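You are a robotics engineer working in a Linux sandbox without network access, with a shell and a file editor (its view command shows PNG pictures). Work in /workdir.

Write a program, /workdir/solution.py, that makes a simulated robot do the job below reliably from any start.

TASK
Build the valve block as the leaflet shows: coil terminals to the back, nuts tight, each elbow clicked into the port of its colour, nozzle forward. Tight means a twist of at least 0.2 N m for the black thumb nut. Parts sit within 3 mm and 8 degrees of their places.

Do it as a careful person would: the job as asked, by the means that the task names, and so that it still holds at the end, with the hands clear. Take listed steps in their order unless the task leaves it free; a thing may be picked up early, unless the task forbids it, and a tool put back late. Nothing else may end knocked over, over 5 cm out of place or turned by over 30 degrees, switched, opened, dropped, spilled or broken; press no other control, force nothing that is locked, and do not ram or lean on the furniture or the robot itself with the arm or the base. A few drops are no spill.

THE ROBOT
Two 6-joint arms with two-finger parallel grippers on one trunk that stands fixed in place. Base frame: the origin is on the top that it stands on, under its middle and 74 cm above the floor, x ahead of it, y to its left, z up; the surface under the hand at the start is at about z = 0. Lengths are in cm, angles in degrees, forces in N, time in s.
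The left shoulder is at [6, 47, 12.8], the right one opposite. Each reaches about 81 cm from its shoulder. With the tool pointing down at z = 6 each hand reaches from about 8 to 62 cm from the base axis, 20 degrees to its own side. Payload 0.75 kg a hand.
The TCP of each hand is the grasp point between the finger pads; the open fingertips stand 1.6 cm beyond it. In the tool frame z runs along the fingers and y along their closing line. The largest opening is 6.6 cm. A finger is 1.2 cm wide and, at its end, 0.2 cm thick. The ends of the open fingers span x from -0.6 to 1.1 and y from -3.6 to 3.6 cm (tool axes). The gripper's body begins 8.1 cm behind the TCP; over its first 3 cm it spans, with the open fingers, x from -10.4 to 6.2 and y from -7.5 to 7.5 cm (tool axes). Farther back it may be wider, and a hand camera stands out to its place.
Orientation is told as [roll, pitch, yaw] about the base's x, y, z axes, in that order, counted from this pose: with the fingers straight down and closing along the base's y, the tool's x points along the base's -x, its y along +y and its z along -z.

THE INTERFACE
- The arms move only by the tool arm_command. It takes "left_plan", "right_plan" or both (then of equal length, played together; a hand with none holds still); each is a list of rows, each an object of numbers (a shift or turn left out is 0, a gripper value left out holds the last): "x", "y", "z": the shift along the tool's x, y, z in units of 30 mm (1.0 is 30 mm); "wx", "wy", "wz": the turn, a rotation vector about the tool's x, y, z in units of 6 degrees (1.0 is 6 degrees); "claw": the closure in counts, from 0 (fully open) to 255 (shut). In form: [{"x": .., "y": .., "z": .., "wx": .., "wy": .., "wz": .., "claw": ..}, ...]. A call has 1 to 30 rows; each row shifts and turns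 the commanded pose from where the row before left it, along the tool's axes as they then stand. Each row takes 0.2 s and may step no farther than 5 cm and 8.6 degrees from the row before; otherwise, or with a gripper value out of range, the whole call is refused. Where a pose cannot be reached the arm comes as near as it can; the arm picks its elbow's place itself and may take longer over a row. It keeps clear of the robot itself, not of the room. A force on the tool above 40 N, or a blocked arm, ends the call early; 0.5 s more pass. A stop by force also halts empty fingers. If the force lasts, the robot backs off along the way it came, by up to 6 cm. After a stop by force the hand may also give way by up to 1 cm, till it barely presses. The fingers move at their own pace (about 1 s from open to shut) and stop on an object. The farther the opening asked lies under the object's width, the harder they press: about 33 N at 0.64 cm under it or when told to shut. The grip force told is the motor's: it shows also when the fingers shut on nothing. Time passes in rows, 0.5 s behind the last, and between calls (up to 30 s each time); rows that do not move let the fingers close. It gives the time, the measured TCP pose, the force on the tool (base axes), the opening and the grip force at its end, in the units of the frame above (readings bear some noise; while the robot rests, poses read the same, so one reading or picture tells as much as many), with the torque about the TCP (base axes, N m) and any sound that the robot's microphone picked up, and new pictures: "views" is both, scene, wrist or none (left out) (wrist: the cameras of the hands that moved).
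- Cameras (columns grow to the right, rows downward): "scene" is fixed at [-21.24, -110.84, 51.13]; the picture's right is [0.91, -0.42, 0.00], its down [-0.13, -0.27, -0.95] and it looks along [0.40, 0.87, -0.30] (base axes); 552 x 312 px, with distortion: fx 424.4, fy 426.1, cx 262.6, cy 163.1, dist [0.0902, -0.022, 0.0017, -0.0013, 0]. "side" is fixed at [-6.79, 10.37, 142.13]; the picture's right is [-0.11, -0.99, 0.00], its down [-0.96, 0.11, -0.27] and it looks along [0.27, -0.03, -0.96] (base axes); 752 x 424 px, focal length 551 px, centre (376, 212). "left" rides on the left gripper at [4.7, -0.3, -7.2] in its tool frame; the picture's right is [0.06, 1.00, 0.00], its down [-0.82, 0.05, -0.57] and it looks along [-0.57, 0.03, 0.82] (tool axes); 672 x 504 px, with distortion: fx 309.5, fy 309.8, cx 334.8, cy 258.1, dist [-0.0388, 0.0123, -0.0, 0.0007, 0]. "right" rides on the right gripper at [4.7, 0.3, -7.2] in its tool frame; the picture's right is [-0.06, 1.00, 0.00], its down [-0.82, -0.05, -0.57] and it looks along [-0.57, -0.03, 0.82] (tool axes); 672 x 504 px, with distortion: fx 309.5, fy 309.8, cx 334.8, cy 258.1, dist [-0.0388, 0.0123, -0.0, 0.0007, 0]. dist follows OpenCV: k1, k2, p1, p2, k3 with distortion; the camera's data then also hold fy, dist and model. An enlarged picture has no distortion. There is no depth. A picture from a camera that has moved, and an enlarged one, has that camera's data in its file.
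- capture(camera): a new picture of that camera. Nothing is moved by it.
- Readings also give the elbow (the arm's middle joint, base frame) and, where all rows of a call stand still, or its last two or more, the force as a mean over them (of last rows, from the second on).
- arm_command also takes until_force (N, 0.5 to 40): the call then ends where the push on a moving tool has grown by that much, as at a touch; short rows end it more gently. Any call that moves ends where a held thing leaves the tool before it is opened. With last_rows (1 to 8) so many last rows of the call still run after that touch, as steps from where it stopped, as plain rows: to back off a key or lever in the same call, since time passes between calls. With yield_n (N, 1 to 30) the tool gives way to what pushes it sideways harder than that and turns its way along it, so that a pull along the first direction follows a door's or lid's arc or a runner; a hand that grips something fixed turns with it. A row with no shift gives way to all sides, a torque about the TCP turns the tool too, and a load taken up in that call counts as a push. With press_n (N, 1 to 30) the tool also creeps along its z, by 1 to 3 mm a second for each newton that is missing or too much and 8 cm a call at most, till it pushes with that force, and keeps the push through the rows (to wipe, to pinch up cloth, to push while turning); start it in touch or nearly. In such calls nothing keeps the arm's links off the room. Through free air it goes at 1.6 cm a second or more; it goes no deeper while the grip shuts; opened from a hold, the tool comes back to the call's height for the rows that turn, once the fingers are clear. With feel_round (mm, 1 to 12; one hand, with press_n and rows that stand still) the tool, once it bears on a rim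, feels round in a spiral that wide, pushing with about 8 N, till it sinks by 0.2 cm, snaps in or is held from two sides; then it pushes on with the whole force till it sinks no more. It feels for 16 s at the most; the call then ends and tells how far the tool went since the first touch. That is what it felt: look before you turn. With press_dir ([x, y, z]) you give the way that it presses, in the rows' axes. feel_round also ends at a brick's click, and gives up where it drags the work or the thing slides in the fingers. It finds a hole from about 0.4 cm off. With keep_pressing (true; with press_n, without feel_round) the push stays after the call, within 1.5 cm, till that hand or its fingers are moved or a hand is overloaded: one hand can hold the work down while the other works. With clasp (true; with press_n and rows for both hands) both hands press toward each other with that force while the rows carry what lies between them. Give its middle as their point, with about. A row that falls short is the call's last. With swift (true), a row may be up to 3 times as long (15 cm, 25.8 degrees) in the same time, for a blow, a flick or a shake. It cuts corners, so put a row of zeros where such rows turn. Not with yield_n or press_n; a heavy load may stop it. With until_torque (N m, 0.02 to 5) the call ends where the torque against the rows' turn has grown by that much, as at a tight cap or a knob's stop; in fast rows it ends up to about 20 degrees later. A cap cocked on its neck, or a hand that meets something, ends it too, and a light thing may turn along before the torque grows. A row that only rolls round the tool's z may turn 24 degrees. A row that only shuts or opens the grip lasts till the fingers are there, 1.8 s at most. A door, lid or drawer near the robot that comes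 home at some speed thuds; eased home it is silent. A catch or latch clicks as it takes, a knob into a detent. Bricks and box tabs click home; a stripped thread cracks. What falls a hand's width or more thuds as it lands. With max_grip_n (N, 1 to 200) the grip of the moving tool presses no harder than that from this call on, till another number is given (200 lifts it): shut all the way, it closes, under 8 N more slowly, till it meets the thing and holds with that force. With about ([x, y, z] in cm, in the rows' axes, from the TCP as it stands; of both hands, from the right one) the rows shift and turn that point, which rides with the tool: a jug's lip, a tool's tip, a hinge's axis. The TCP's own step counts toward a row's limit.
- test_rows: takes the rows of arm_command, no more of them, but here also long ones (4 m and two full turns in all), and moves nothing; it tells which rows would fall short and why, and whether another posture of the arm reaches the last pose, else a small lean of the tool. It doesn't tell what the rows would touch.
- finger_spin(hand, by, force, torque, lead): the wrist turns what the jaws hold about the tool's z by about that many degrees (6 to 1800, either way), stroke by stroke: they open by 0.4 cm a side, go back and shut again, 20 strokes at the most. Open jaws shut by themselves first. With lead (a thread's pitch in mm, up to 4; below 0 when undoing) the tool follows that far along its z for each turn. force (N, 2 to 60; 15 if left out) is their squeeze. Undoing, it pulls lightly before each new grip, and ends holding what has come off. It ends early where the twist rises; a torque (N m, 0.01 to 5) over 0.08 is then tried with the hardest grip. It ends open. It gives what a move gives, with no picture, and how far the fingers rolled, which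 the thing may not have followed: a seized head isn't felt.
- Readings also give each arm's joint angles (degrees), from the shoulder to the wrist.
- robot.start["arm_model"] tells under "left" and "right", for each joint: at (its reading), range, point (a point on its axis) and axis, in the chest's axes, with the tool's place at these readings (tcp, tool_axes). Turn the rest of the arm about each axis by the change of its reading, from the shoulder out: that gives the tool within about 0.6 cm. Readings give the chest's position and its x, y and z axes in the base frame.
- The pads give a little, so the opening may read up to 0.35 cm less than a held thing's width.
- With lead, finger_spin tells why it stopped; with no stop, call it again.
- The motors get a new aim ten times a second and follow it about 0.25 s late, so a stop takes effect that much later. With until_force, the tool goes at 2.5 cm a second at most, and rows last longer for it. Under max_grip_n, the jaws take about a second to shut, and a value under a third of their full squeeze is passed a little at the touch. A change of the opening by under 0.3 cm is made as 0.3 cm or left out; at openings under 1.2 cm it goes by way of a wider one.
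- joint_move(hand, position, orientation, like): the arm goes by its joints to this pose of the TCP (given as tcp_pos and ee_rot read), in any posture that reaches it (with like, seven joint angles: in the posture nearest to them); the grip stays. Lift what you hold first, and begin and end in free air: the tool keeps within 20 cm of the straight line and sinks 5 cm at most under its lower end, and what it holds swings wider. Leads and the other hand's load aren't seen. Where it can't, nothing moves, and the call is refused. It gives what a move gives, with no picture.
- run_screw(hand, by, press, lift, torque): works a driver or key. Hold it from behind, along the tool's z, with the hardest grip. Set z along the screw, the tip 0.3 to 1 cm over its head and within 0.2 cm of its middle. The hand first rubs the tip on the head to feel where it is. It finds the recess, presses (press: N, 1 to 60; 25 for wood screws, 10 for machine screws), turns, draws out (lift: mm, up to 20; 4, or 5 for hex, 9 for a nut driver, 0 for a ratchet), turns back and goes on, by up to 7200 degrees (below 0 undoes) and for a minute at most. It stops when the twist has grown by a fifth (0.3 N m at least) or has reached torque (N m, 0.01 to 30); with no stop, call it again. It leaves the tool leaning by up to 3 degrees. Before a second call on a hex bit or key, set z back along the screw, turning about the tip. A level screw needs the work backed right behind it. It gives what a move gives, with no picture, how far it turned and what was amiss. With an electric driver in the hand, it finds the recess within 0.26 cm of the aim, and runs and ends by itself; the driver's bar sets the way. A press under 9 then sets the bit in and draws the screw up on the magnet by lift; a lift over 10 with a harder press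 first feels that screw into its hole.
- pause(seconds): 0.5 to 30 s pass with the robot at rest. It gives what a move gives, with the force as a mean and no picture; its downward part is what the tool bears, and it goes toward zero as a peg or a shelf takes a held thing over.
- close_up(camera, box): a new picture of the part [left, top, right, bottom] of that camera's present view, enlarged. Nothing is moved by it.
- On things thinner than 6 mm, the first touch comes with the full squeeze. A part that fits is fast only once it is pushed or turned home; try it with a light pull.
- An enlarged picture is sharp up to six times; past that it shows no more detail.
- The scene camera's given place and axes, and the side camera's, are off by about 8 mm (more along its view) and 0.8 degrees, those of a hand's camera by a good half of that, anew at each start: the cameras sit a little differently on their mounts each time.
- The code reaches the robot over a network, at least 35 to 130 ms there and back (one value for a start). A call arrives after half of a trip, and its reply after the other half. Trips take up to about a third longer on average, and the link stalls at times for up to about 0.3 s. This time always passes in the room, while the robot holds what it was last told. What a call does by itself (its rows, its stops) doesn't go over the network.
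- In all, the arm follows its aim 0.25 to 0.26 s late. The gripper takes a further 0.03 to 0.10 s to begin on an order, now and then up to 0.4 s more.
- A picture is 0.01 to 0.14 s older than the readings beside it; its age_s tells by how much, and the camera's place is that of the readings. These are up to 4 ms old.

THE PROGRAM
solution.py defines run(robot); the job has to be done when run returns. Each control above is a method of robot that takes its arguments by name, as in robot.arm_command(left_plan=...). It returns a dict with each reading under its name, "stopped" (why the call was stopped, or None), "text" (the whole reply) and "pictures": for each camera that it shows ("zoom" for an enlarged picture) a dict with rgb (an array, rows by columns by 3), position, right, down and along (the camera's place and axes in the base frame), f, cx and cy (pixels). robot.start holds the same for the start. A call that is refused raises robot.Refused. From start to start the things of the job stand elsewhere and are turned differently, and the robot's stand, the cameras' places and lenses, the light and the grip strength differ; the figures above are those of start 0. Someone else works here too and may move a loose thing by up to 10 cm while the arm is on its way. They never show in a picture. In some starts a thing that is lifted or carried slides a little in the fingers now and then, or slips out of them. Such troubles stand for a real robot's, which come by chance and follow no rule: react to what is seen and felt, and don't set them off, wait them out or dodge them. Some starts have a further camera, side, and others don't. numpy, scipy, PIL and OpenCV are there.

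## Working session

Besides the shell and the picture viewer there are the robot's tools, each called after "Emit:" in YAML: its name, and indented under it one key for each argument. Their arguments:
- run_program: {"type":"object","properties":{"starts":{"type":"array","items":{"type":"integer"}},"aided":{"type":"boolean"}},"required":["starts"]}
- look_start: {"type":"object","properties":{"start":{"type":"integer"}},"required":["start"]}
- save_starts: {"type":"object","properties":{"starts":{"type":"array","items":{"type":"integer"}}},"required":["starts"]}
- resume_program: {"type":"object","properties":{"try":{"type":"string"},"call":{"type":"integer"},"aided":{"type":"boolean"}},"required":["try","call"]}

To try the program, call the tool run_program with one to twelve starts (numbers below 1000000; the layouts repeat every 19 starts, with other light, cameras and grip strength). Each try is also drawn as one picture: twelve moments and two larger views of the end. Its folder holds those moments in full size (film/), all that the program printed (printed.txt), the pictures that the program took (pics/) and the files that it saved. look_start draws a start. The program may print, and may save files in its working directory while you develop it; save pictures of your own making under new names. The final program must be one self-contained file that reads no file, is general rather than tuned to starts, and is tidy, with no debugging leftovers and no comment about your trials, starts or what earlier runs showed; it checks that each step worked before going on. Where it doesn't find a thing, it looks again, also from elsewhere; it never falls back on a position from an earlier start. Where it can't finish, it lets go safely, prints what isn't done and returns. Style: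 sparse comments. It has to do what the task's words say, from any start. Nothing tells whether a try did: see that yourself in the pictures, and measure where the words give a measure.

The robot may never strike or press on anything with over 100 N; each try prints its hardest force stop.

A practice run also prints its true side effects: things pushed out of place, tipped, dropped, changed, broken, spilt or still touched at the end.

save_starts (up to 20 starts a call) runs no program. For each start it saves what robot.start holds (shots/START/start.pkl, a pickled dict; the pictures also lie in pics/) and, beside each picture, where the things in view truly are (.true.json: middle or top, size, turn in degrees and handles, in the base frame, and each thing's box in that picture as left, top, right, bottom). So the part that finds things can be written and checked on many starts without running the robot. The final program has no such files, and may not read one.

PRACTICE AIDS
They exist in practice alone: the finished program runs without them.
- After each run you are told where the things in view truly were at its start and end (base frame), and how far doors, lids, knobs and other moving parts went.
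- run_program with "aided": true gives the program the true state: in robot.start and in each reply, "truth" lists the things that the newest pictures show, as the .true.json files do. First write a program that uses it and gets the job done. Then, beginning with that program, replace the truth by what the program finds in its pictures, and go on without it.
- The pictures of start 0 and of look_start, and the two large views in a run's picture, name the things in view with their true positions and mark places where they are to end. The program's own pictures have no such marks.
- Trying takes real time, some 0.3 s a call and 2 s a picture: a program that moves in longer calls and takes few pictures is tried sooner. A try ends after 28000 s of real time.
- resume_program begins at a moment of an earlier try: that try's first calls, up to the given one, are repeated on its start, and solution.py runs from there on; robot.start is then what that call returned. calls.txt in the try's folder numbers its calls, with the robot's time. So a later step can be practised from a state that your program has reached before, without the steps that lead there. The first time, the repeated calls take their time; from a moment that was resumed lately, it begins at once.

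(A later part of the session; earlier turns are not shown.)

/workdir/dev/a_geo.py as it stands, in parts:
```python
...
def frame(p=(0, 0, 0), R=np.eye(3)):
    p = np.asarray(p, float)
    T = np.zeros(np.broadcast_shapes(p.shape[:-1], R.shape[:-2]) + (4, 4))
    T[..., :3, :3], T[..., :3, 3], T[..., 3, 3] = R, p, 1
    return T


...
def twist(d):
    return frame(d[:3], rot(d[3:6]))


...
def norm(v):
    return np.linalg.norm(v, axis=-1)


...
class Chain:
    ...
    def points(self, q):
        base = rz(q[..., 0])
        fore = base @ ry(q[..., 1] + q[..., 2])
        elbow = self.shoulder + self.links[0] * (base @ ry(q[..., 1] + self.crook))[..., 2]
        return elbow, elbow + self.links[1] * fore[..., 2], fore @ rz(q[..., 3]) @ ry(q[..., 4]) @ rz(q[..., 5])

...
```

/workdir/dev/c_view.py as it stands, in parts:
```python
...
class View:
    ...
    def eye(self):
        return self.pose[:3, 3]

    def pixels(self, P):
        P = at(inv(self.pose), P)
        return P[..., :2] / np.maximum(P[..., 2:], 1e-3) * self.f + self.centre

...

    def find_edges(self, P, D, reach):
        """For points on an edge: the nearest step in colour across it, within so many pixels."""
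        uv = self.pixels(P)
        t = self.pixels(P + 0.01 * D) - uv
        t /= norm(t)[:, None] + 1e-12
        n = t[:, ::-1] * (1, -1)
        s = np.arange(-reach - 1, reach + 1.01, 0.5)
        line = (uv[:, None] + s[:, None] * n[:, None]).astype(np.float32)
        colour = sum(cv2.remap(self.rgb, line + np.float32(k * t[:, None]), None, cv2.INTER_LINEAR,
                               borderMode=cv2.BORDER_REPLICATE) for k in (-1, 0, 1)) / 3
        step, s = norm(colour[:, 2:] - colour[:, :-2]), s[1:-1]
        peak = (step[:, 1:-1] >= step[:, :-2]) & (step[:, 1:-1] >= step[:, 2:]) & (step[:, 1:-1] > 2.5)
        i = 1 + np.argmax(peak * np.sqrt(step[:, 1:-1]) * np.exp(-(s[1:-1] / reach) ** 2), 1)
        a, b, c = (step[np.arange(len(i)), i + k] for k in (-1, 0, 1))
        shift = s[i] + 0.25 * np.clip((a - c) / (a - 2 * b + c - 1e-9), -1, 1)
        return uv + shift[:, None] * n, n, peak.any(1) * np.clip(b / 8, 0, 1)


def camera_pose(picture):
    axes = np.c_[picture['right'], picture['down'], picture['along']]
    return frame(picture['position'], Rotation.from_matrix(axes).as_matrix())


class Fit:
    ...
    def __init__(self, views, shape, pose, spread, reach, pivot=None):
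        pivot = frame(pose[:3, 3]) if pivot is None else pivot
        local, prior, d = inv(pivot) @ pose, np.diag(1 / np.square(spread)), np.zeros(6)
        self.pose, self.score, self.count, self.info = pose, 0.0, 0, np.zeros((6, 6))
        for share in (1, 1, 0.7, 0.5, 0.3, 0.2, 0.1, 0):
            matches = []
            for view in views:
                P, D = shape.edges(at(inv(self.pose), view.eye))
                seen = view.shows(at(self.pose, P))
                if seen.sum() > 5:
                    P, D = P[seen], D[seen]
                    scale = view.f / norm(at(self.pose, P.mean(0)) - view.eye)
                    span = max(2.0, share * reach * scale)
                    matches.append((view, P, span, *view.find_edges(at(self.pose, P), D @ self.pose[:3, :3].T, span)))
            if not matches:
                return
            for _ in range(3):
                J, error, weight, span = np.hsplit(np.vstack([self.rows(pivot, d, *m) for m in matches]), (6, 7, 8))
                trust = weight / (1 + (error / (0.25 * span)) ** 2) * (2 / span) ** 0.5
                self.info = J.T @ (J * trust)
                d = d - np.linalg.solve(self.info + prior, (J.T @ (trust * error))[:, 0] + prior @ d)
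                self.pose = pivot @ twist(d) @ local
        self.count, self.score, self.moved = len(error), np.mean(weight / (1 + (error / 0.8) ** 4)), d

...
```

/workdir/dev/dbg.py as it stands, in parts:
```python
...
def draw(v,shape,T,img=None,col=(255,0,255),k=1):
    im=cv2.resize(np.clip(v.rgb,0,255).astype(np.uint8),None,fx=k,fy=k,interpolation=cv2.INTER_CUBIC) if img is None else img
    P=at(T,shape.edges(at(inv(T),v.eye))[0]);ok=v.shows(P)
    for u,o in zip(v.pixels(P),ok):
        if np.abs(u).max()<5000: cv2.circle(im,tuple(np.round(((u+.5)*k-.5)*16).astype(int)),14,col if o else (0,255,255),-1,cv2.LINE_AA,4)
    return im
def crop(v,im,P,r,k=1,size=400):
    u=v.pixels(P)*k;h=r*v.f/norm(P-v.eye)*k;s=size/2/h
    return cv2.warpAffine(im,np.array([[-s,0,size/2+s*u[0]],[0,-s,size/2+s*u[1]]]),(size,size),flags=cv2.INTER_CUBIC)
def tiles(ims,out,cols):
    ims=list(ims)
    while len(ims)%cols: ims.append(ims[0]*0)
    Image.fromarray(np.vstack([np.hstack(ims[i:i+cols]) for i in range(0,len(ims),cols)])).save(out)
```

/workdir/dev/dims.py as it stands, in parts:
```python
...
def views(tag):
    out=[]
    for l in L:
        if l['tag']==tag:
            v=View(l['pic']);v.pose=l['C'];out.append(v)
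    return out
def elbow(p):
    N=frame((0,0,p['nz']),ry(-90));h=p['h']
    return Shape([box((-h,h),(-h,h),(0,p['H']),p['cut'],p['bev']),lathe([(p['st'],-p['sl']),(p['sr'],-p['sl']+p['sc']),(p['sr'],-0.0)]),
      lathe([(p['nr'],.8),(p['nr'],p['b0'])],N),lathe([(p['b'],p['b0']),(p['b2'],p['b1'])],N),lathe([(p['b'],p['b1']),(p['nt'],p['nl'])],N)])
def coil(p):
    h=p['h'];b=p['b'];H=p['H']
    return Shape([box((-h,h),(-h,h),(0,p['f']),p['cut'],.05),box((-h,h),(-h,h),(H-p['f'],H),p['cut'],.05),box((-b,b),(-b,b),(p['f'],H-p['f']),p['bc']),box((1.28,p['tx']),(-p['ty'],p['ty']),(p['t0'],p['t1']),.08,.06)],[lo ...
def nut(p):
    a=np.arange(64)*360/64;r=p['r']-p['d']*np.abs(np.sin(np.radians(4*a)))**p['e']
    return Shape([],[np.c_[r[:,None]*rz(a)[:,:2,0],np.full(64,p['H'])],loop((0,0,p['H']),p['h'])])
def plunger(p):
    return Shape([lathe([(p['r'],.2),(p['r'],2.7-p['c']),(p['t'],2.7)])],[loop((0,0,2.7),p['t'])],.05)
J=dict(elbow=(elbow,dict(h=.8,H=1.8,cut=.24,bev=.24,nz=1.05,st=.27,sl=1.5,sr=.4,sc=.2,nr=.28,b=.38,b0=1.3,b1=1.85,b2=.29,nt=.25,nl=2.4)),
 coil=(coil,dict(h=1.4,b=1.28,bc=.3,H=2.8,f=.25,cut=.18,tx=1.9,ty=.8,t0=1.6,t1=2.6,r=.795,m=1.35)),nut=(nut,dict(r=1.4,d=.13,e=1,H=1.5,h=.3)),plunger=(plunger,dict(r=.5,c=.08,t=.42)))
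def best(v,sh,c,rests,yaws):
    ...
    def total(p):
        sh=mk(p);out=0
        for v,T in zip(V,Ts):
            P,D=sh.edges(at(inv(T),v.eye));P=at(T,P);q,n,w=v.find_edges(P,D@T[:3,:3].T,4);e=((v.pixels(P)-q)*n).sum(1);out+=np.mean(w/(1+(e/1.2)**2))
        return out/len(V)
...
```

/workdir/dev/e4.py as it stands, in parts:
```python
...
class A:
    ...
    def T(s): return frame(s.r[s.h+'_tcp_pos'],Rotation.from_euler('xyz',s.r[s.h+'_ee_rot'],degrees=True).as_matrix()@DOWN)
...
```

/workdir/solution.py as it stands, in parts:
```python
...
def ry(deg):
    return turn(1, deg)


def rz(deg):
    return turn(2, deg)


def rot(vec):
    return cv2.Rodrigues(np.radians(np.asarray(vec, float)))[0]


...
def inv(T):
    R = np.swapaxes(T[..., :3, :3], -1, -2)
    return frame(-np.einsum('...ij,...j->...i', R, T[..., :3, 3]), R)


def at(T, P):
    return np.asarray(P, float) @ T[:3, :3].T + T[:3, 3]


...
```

View /tmp/a.png

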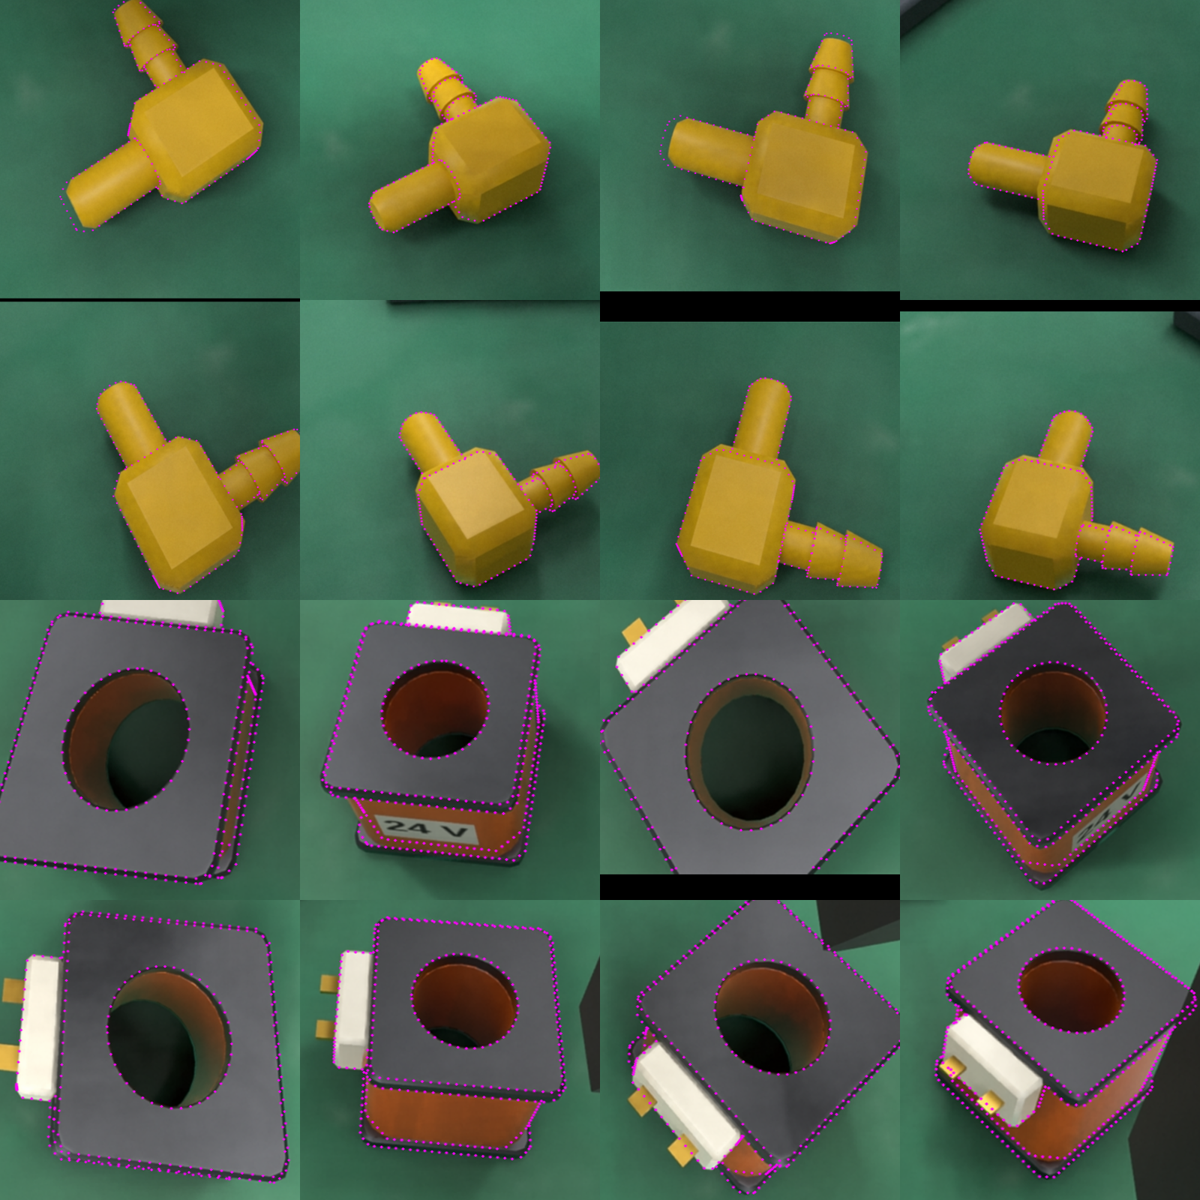

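```bash
cd /workdir/dev; cat > b_shape.py <<'E'


# ---------------------------------------------------------------- shapes

# How the logarithm of the colour changes on crossing an edge inward.
INK = {name: np.array(v) / max(norm(np.array(v, float)), 1) for name, v in dict(
    any=(0, 0, 0), dark=(-1, -1, -1), light=(1, 1, 1), grey=(2, -1, 0), orange=(1, 0, -1),
    red=(2, -1, -1), yellow=(1, 1, -2), green=(-1, 2, -1), blue=(-1, -1, 2)).items()}


class Solid:
    """A convex body."""

    def __init__(self, points, ink='any'):
        hull = ConvexHull(points)
        self.points, self.ink = hull.points[hull.vertices], ink
        self.planes = np.unique(hull.equations.round(4), axis=0)

    def hides(self, eye, P, grow, far=1):
        gap = -(self.planes[:, :3] @ eye + self.planes[:, 3] - grow)
        rate = (P - eye) @ self.planes[:, :3].T
        t = gap / np.where(np.abs(rate) < 1e-9, 1e-9, rate)
        return np.where(rate < 0, t, 0).max(1) < np.where(rate >= 0, t, far).min(1).clip(max=far)

    def outline(self, eye):
        rays = self.points - eye
        ahead, across, _ = np.linalg.svd(rays.mean(0)[None])[2]
        flat = np.c_[rays @ across, rays @ np.cross(across, ahead)] / (rays @ ahead)[:, None]
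        flat[:, 0] *= np.sign(ahead @ rays[0])
        return self.points[cv2.convexHull((flat * 500).astype(np.float32), returnPoints=False)[:, 0]]


def loop(centre, radius, n=32):
    return centre + np.reshape(radius, (-1, 1)) * rz(np.arange(n) * 360 / n)[..., 0]


def oblong(x, y, z, cut=0.0):
    corners = [(x[1], y[1] - cut), (x[1] - cut, y[1]), (x[0] + cut, y[1]), (x[0], y[1] - cut),
               (x[0], y[0] + cut), (x[0] + cut, y[0]), (x[1] - cut, y[0]), (x[1], y[0] + cut)]
    return np.c_[corners, np.full(8, z)][::1 if cut else 2]


def lathe(profile, ink='any', T=np.eye(4)):
    return Solid(at(T, np.vstack([loop((0, 0, z), r, 24) for r, z in profile])), ink)


def box(x, y, z, ink='any', cut=0.0, bevel=0.0):
    inner = np.add(x, (bevel, -bevel)), np.add(y, (bevel, -bevel))
    return Solid(np.vstack([oblong(*inner, h, max(cut - bevel, 0)) for h in z]
                           + [oblong(x, y, h, cut) for h in (z[0] + bevel, z[1] - bevel)]), ink)


def along(polygon, step):
    """Points and directions along a closed polygon."""
    side = np.roll(polygon, -1, 0) - polygon
    length = norm(side)
    ends = np.cumsum(length)
    s = np.arange(step / 2, ends[-1], step)
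    i = np.searchsorted(ends, s)
    direction = side[i] / length[i, None]
    return polygon[i] + (s - ends[i] + length[i])[:, None] * direction, direction


class Shape:
    """Convex solids, and marks: polygons that run anticlockwise round the normal of their face."""

    def __init__(self, solids, marks=(), step=0.12):
        self.solids, self.marks, self.step = solids, marks, step

    def edges(self, eye):
        """Points of the outlines and marks that are seen from the eye, their directions and inks."""
        lines = [(solid.outline(eye), solid.ink, solid) for solid in self.solids]
        lines += [(P, ink, None) for P, ink in self.marks if np.cross(P[1] - P[0], P[2] - P[1]) @ (eye - P[0]) > 0]
        out = []
        for polygon, ink, own in lines:
            P, D = along(polygon, self.step)
            seen = np.ones(len(P), bool)
            for solid in self.solids:
                if solid is not own:
                    seen &= ~solid.hides(eye, P, -0.02, 9 if own and solid.ink == ink else 1)
            out.append(np.c_[P, D, np.tile(INK[ink], (len(P), 1))][seen])
        return np.hsplit(np.vstack(out), 3)
E
python3 - <<'E'
s=open('c_view.py').read()
a=s.index("    def find_edges");b=s.index("def camera_pose")
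s=s[:a]+'''    def find_edges(self, P, D, ink, reach):
        """For points on an edge: the best step in colour across it, within so many pixels."""
        uv = self.pixels(P)
        t = self.pixels(P + 0.01 * D) - uv
        t /= norm(t)[:, None] + 1e-12
        n = t[:, ::-1] * (-1, 1)
        s = np.arange(-int(reach) - 2, int(reach) + 2.1, 0.5)
        line = (uv[:, None] + s[:, None] * n[:, None]).astype(np.float32)
        colour = sum(cv2.remap(self.rgb, line + np.float32(k * t[:, None]), None, cv2.INTER_LINEAR,
                               borderMode=cv2.BORDER_REPLICATE) for k in (-1, 0, 1)) / 3
        step, s = norm(colour[:, 3:-1] - colour[:, 1:-3]), s[3:-3]
        change = np.log((colour[:, :-6] + 15) / (colour[:, 6:] + 15))
        match = np.where(ink.any(1)[:, None], np.einsum('nsc,nc->ns', change, ink), norm(change))
        match *= (step[:, 1:-1] >= step[:, :-2]) & (step[:, 1:-1] >= step[:, 2:])
        i, k = np.argmax(match.clip(max=0.6) * np.exp(-(s / reach) ** 2), 1), np.arange(len(P))
        a, b, c = step[k, i], step[k, i + 1], step[k, i + 2]
        shift = s[i] + 0.25 * np.clip((a - c) / (a - 2 * b + c - 1e-9), -1, 1)
        return uv + shift[:, None] * n, n, np.clip((match[k, i] - 0.03) / 0.12, 0, 1)


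'''+s[b:]
s=s.replace("""                P, D = shape.edges(at(inv(self.pose), view.eye))""","""                P, D, ink = shape.edges(at(inv(self.pose), view.eye))""").replace("P, D = P[seen], D[seen]","P, D = P[seen], D[seen] @ self.pose[:3, :3].T").replace("D @ self.pose[:3, :3].T, span)","D, ink[seen], span)")
open('c_view.py','w').write(s)
s=open('dims.py').read()
a=s.index("def elbow");b=s.index("J=dict")
s=s[:a]+'''def elbow(p):
    N=frame((0,0,p['nz']),ry(-90));h=p['h'];k='yellow'
    return Shape([box((-h,h),(-h,h),(0,p['H']),k,p['cut'],p['bev']),lathe([(p['st'],-p['sl']),(p['sr'],-p['sl']+p['sc']),(p['sr'],0.1)],k),
      lathe([(p['nr'],.7),(p['nr'],2)],k,N),lathe([(p['b'],p['b0']),(p['b2'],p['b1'])],k,N),lathe([(p['b'],p['b1']),(p['nt'],p['nl'])],k,N)])
def coil(p):
    h=p['h'];b=p['b'];H=p['H']
    return Shape([box((-h,h),(-h,h),(0,p['f']),'dark',p['cut'],.05),box((-h,h),(-h,h),(H-p['f'],H),'dark',p['cut'],.05),box((-b,b),(-b,b),(p['f'],H-p['f']),'orange',p['bc']),box((1.3,p['tx']),(-p['ty'],p['ty']),(p['t0'],p['t1']),'light',.08,.06)],[(loop((0,0,H),p['r']),'dark'),(oblong((-p['m'],p['m']),(-p['m'],p['m']),H,.12),'light')])
def nut(p):
    a=np.arange(64)*360/64;r=p['r']-p['d']*np.abs(np.sin(np.radians(4*a)))**p['e']
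    return Shape([],[(loop((0,0,p['H']),r,64),'grey'),(loop((0,0,p['H']),p['h']),'dark')])
def plunger(p):
    return Shape([lathe([(p['r'],.2),(p['r'],2.7-p['c']),(p['t'],2.7)])],[(loop((0,0,2.7),p['t']),'grey')],.05)
'''+s[b:]
s=s.replace("P,D=sh.edges","P,D,K=sh.edges").replace("D@T[:3,:3].T,4)","D@T[:3,:3].T,K,4)").replace("nz=1.05","nz=1.08").replace("f=.25,","f=.2,").replace("r=.5,c=.08,t=.42","r=.515,c=.1,t=.43").replace("e=1,H=1.5,h=.3","e=1.2,H=1.5,h=.35")
open('dims.py','w').write(s)
E
python3 dims.py elbow coil nut plunger| grep -B1 '^\['; python3 -c "
from PIL import Image;import numpy as np
Image.fromarray(np.vstack([np.array(Image.open(f'/tmp/{n}.png')) for n in('elbow','coil')])).resize((1200,1200)).save('/tmp/a.png')"
```

```text
elbow 0.654 {'h': 0.8, 'H': 1.8, 'cut': 0.24, 'bev': 0.23, 'nz': 1.08, 'st': 0.26, 'sl': 1.5, 'sr': 0.4, 'sc': 0.17, 'nr': 0.28, 'b': 0.38, 'b0': 1.29, 'b1': 1.8, 'b2': 0.29, 'nt': 0.25, 'nl': 2.4}
[ 27.802 -18.689   0.953] [ -26.991  117.445 -104.466] 0.52
[ 27.709 -18.719   0.972] [ -28.123  113.048 -110.294] 0.65
[ 27.746 -18.69    0.928] [ -28.967  115.182 -109.112] 0.58
[ 27.754 -18.737   0.924] [ -27.999  113.638 -109.257] 0.57
[ 27.692 -18.709   1.   ] [ -28.392  115.63  -108.789] 0.59
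[ 27.754 -18.848   1.139] [ -23.793  109.919 -112.784] 0.6
[ 27.676 -18.696   0.96 ] [ -27.546  113.447 -110.813] 0.61
[ 27.755 -18.762   0.986] [ -26.9    111.973 -111.866] 0.62
[ 27.799 -18.688   1.055] [ -28.585  117.407 -107.839] 0.65
[ 27.747 -18.665   1.003] [ -27.792  112.968 -111.184] 0.72
--
coil 0.766 {'h': 1.4, 'b': 1.28, 'bc': 0.22, 'H': 2.8, 'f': 0.2, 'cut': 0.14, 'tx': 1.9, 'ty': 0.8, 't0': 1.71, 't1': 2.7, 'r': 0.795, 'm': 1.35}
[25.393 18.316 -0.   ] [ 0.206  0.3   34.395] 0.83
[25.404 18.286  0.036] [ 0.109  0.335 34.389] 0.71
[25.338 18.19   0.008] [ 0.057 -0.091 34.462] 0.95
[25.32  18.193  0.008] [ 0.135  0.143 34.525] 0.5
[25.225 18.206  0.023] [ 0.06  -0.051 34.409] 0.8
[25.203 18.184 -0.016] [ 0.015  0.19  34.392] 0.78
[25.158 18.266 -0.021] [ 0.056 -0.02  34.391] 0.81
[25.098 18.305 -0.036] [ 0.04  -0.056 34.453] 0.65
[25.136 18.369 -0.014] [-0.276  0.063 34.475] 0.71
[25.133 18.385 -0.024] [-0.193 -0.117 34.505] 0.75
--
nut 0.695 {'r': 1.4, 'd': 0.13, 'e': 1.53, 'H': 1.5, 'h': 0.36}
[ 23.436 -22.114  -0.247] [-1.506  0.348  6.54 ] 0.71
[ 23.528 -22.106  -0.105] [-0.266 -1.803  6.959] 0.41
[ 23.35  -22.131  -0.246] [-0.5    1.167  6.859] 0.62
[ 23.384 -21.879  -0.246] [0.49  0.183 6.69 ] 0.83
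--
plunger 0.715 {'r': 0.515, 'c': 0.1, 't': 0.44}
[16.037  8.208 -0.093] [  0.04   -0.252 138.101] 0.88
[16.151  8.157 -0.101] [-0.471 -0.8   87.471] 0.63
[16.189  8.194 -0.134] [-0.513 -0.902 70.525] 0.67
[15.743  8.148 -0.182] [ 0.897  1.382 95.02 ] 0.53
[15.718  8.062 -0.125] [ -0.106   1.45  126.104] 0.73
[15.706  7.925 -0.203] [ -0.994   2.236 105.447] 0.79
```

View /tmp/a.png

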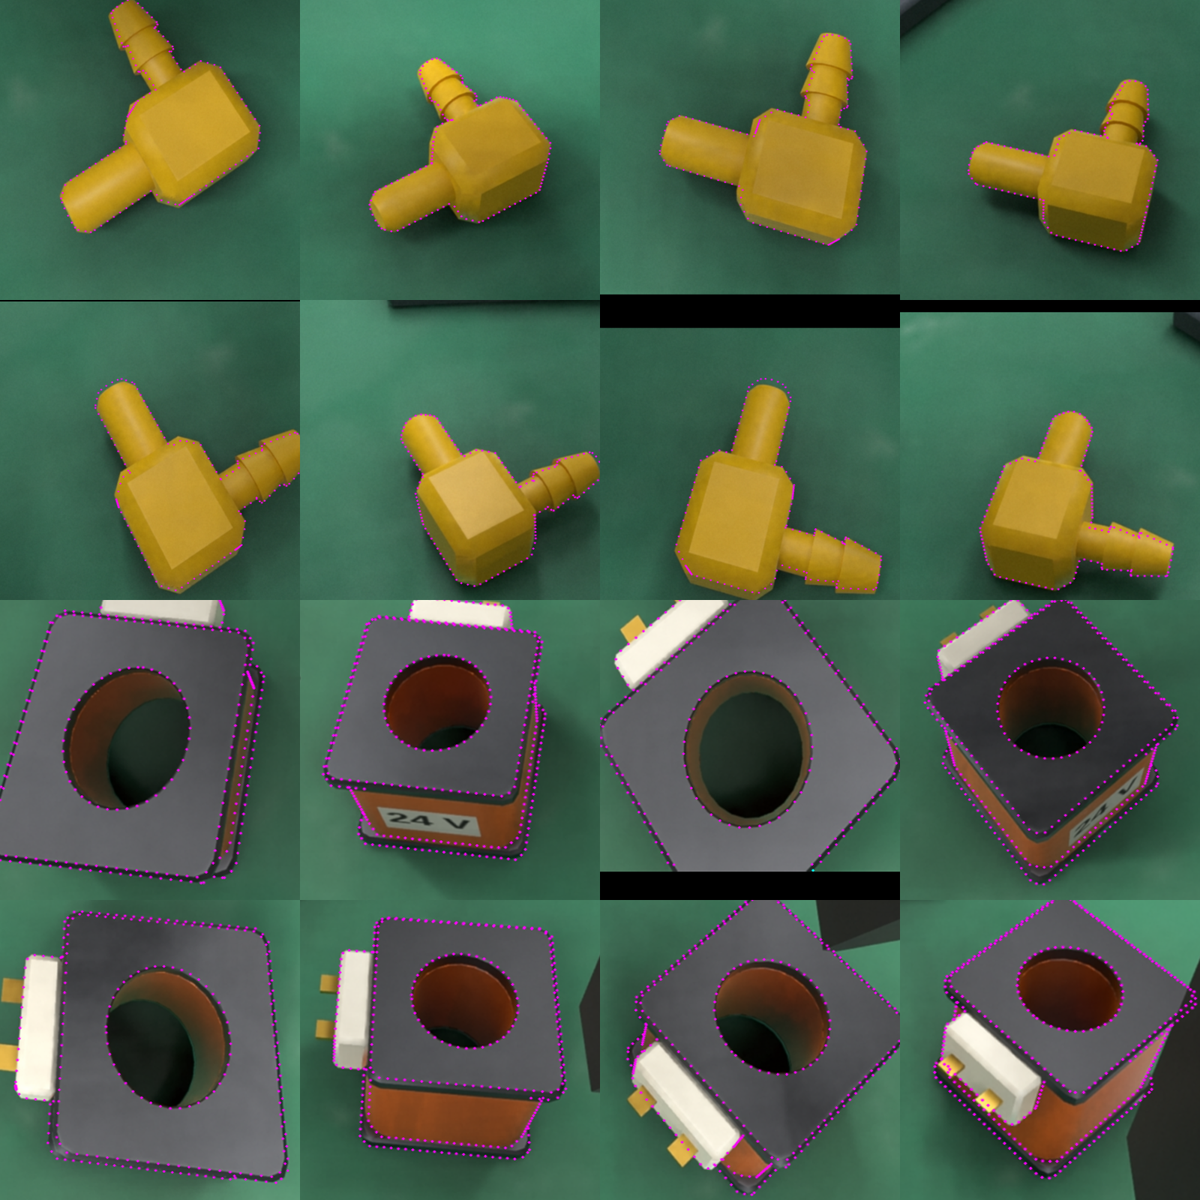

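```bash
cd /workdir/dev; cat > dims2.py <<'E'
import sys;sys.argv=['x']
exec(open('dims.py').read())
from scipy.ndimage import distance_transform_edt as edt, map_coordinates
V=views('elbow');mk,p=J['elbow'];p.update(nz=1.1,h=.8,hy=.8,sx=0)
def mk(p):
    N=frame((0,0,p['nz']),ry(-90));h=p['h'];k='yellow'
    return Shape([box((-h,h),(-p['hy'],p['hy']),(0,p['H']),k,p['cut'],p['bev']),lathe([(p['st'],-p['sl']),(p['sr'],-p['sl']+p['sc']),(p['sr'],0.1)],k,frame((p['sx'],0,0))),
      lathe([(p['nr'],.7),(p['nr'],2)],k,N),lathe([(p['b'],p['b0']),(p['b2'],p['b1'])],k,N),lathe([(p['b'],p['b1']),(p['nt'],p['nl'])],k,N)],step=.04)
C=[]
for v in V:
    g=cv2.resize(v.rgb[...,0]-v.rgb[...,2],None,fx=2,fy=2,interpolation=cv2.INTER_CUBIC);m=(g>55).astype(np.uint8)
    c=max(cv2.findContours(m,cv2.RETR_EXTERNAL,cv2.CHAIN_APPROX_NONE)[0],key=len)[::12,0];C.append((c+.5)/2-.5)
T0=frame([27.75,-18.7,.95],rot([-27.3,112.3,-111.5]));keys=[k for k in p if k!='h']
def resv(v,c,sh,T):
    e=at(inv(T),v.eye);polys=[v.pixels(at(T,s.outline(e))).astype(np.float32) for s in sh.solids]
    return np.array([max(cv2.pointPolygonTest(P,(float(u[0]),float(u[1])),True) for P in polys) for u in c])
x=np.r_[np.zeros(6*len(V)),[p[k] for k in keys]];n=6*len(V)
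for it in range(8):
    p.update(zip(keys,x[n:]));sh=mk(p);shs=[mk({**p,k:p[k]+.004*(1 if k!='bev' else -1)}) for k in keys];Js=[];rs=[]
    for i,(v,c) in enumerate(zip(V,C)):
        d=x[6*i:6*i+6];r=resv(v,c,sh,T0@twist(d));Jm=np.zeros((len(r),len(x)))
        for j in range(6): h=.004 if j<3 else .1;Jm[:,6*i+j]=(resv(v,c,sh,T0@twist(d+h*np.eye(6)[j]))-r)/h
        for j,k in enumerate(keys): Jm[:,n+j]=(resv(v,c,shs[j],T0@twist(d))-r)/(.004*(1 if k!='bev' else -1))
        Js.append(Jm);rs.append(r)
    Jm=np.vstack(Js);r=np.concatenate(rs);w=1/(1+(r/(8/(it+1)))**2)
    P=np.diag(np.r_[np.tile([0,0,0,4,4,4],len(V)),np.zeros(len(keys))]);x=x-np.linalg.solve(Jm.T@(Jm*w[:,None])+P+np.diag(np.r_[np.ones(n)*.1,np.ones(len(keys))*3000]),Jm.T@(w*r)+P@x)
    x[n+keys.index('bev')]=min(x[n+keys.index('bev')],x[n+keys.index('cut')]+.2)
print(np.median(np.abs(r)),{k:round(float(a),3) for k,a in zip(keys,x[n:])})
for i in range(len(V)): T=T0@twist(x[6*i:6*i+6]);print(T[:3,3],T[2,:3])
tiles([crop(v,draw(v,mk(p),T0@twist(x[6*i:6*i+6])),T0[:3,3],2.4,size=500) for i,v in enumerate(V[:6])],'/tmp/a.png',3)
E
python3 dims2.py
```

```text
0.24573202533507643 {'H': 1.9, 'cut': 0.259, 'bev': 0.249, 'nz': 1.102, 'st': 0.29, 'sl': 1.406, 'sr': 0.401, 'sc': 0.156, 'nr': 0.319, 'b': 0.414, 'b0': 1.307, 'b1': 1.812, 'b2': 0.321, 'nt': 0.275, 'nl': 2.408, 'hy': 0.815, 'sx': 0.002}
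[ 27.77  -18.609   0.879] [-0.011 -1.    -0.01 ]
[ 27.758 -18.651   0.831] [-0.005 -1.    -0.004]
[ 27.725 -18.61    0.852] [-0.004 -1.    -0.005]
[ 27.772 -18.602   0.806] [-0.008 -1.    -0.01 ]
[ 27.667 -18.622   0.84 ] [ 0.002 -1.    -0.009]
[ 27.725 -18.566   0.795] [-0.003 -1.    -0.012]
[ 27.667 -18.692   0.872] [ 0.002 -1.    -0.004]
[ 27.651 -18.626   0.847] [-0.006 -1.    -0.005]
[ 27.774 -18.653   0.865] [-0.002 -1.     0.006]
[ 27.791 -18.691   0.8  ] [-0.01  -1.     0.004]
```

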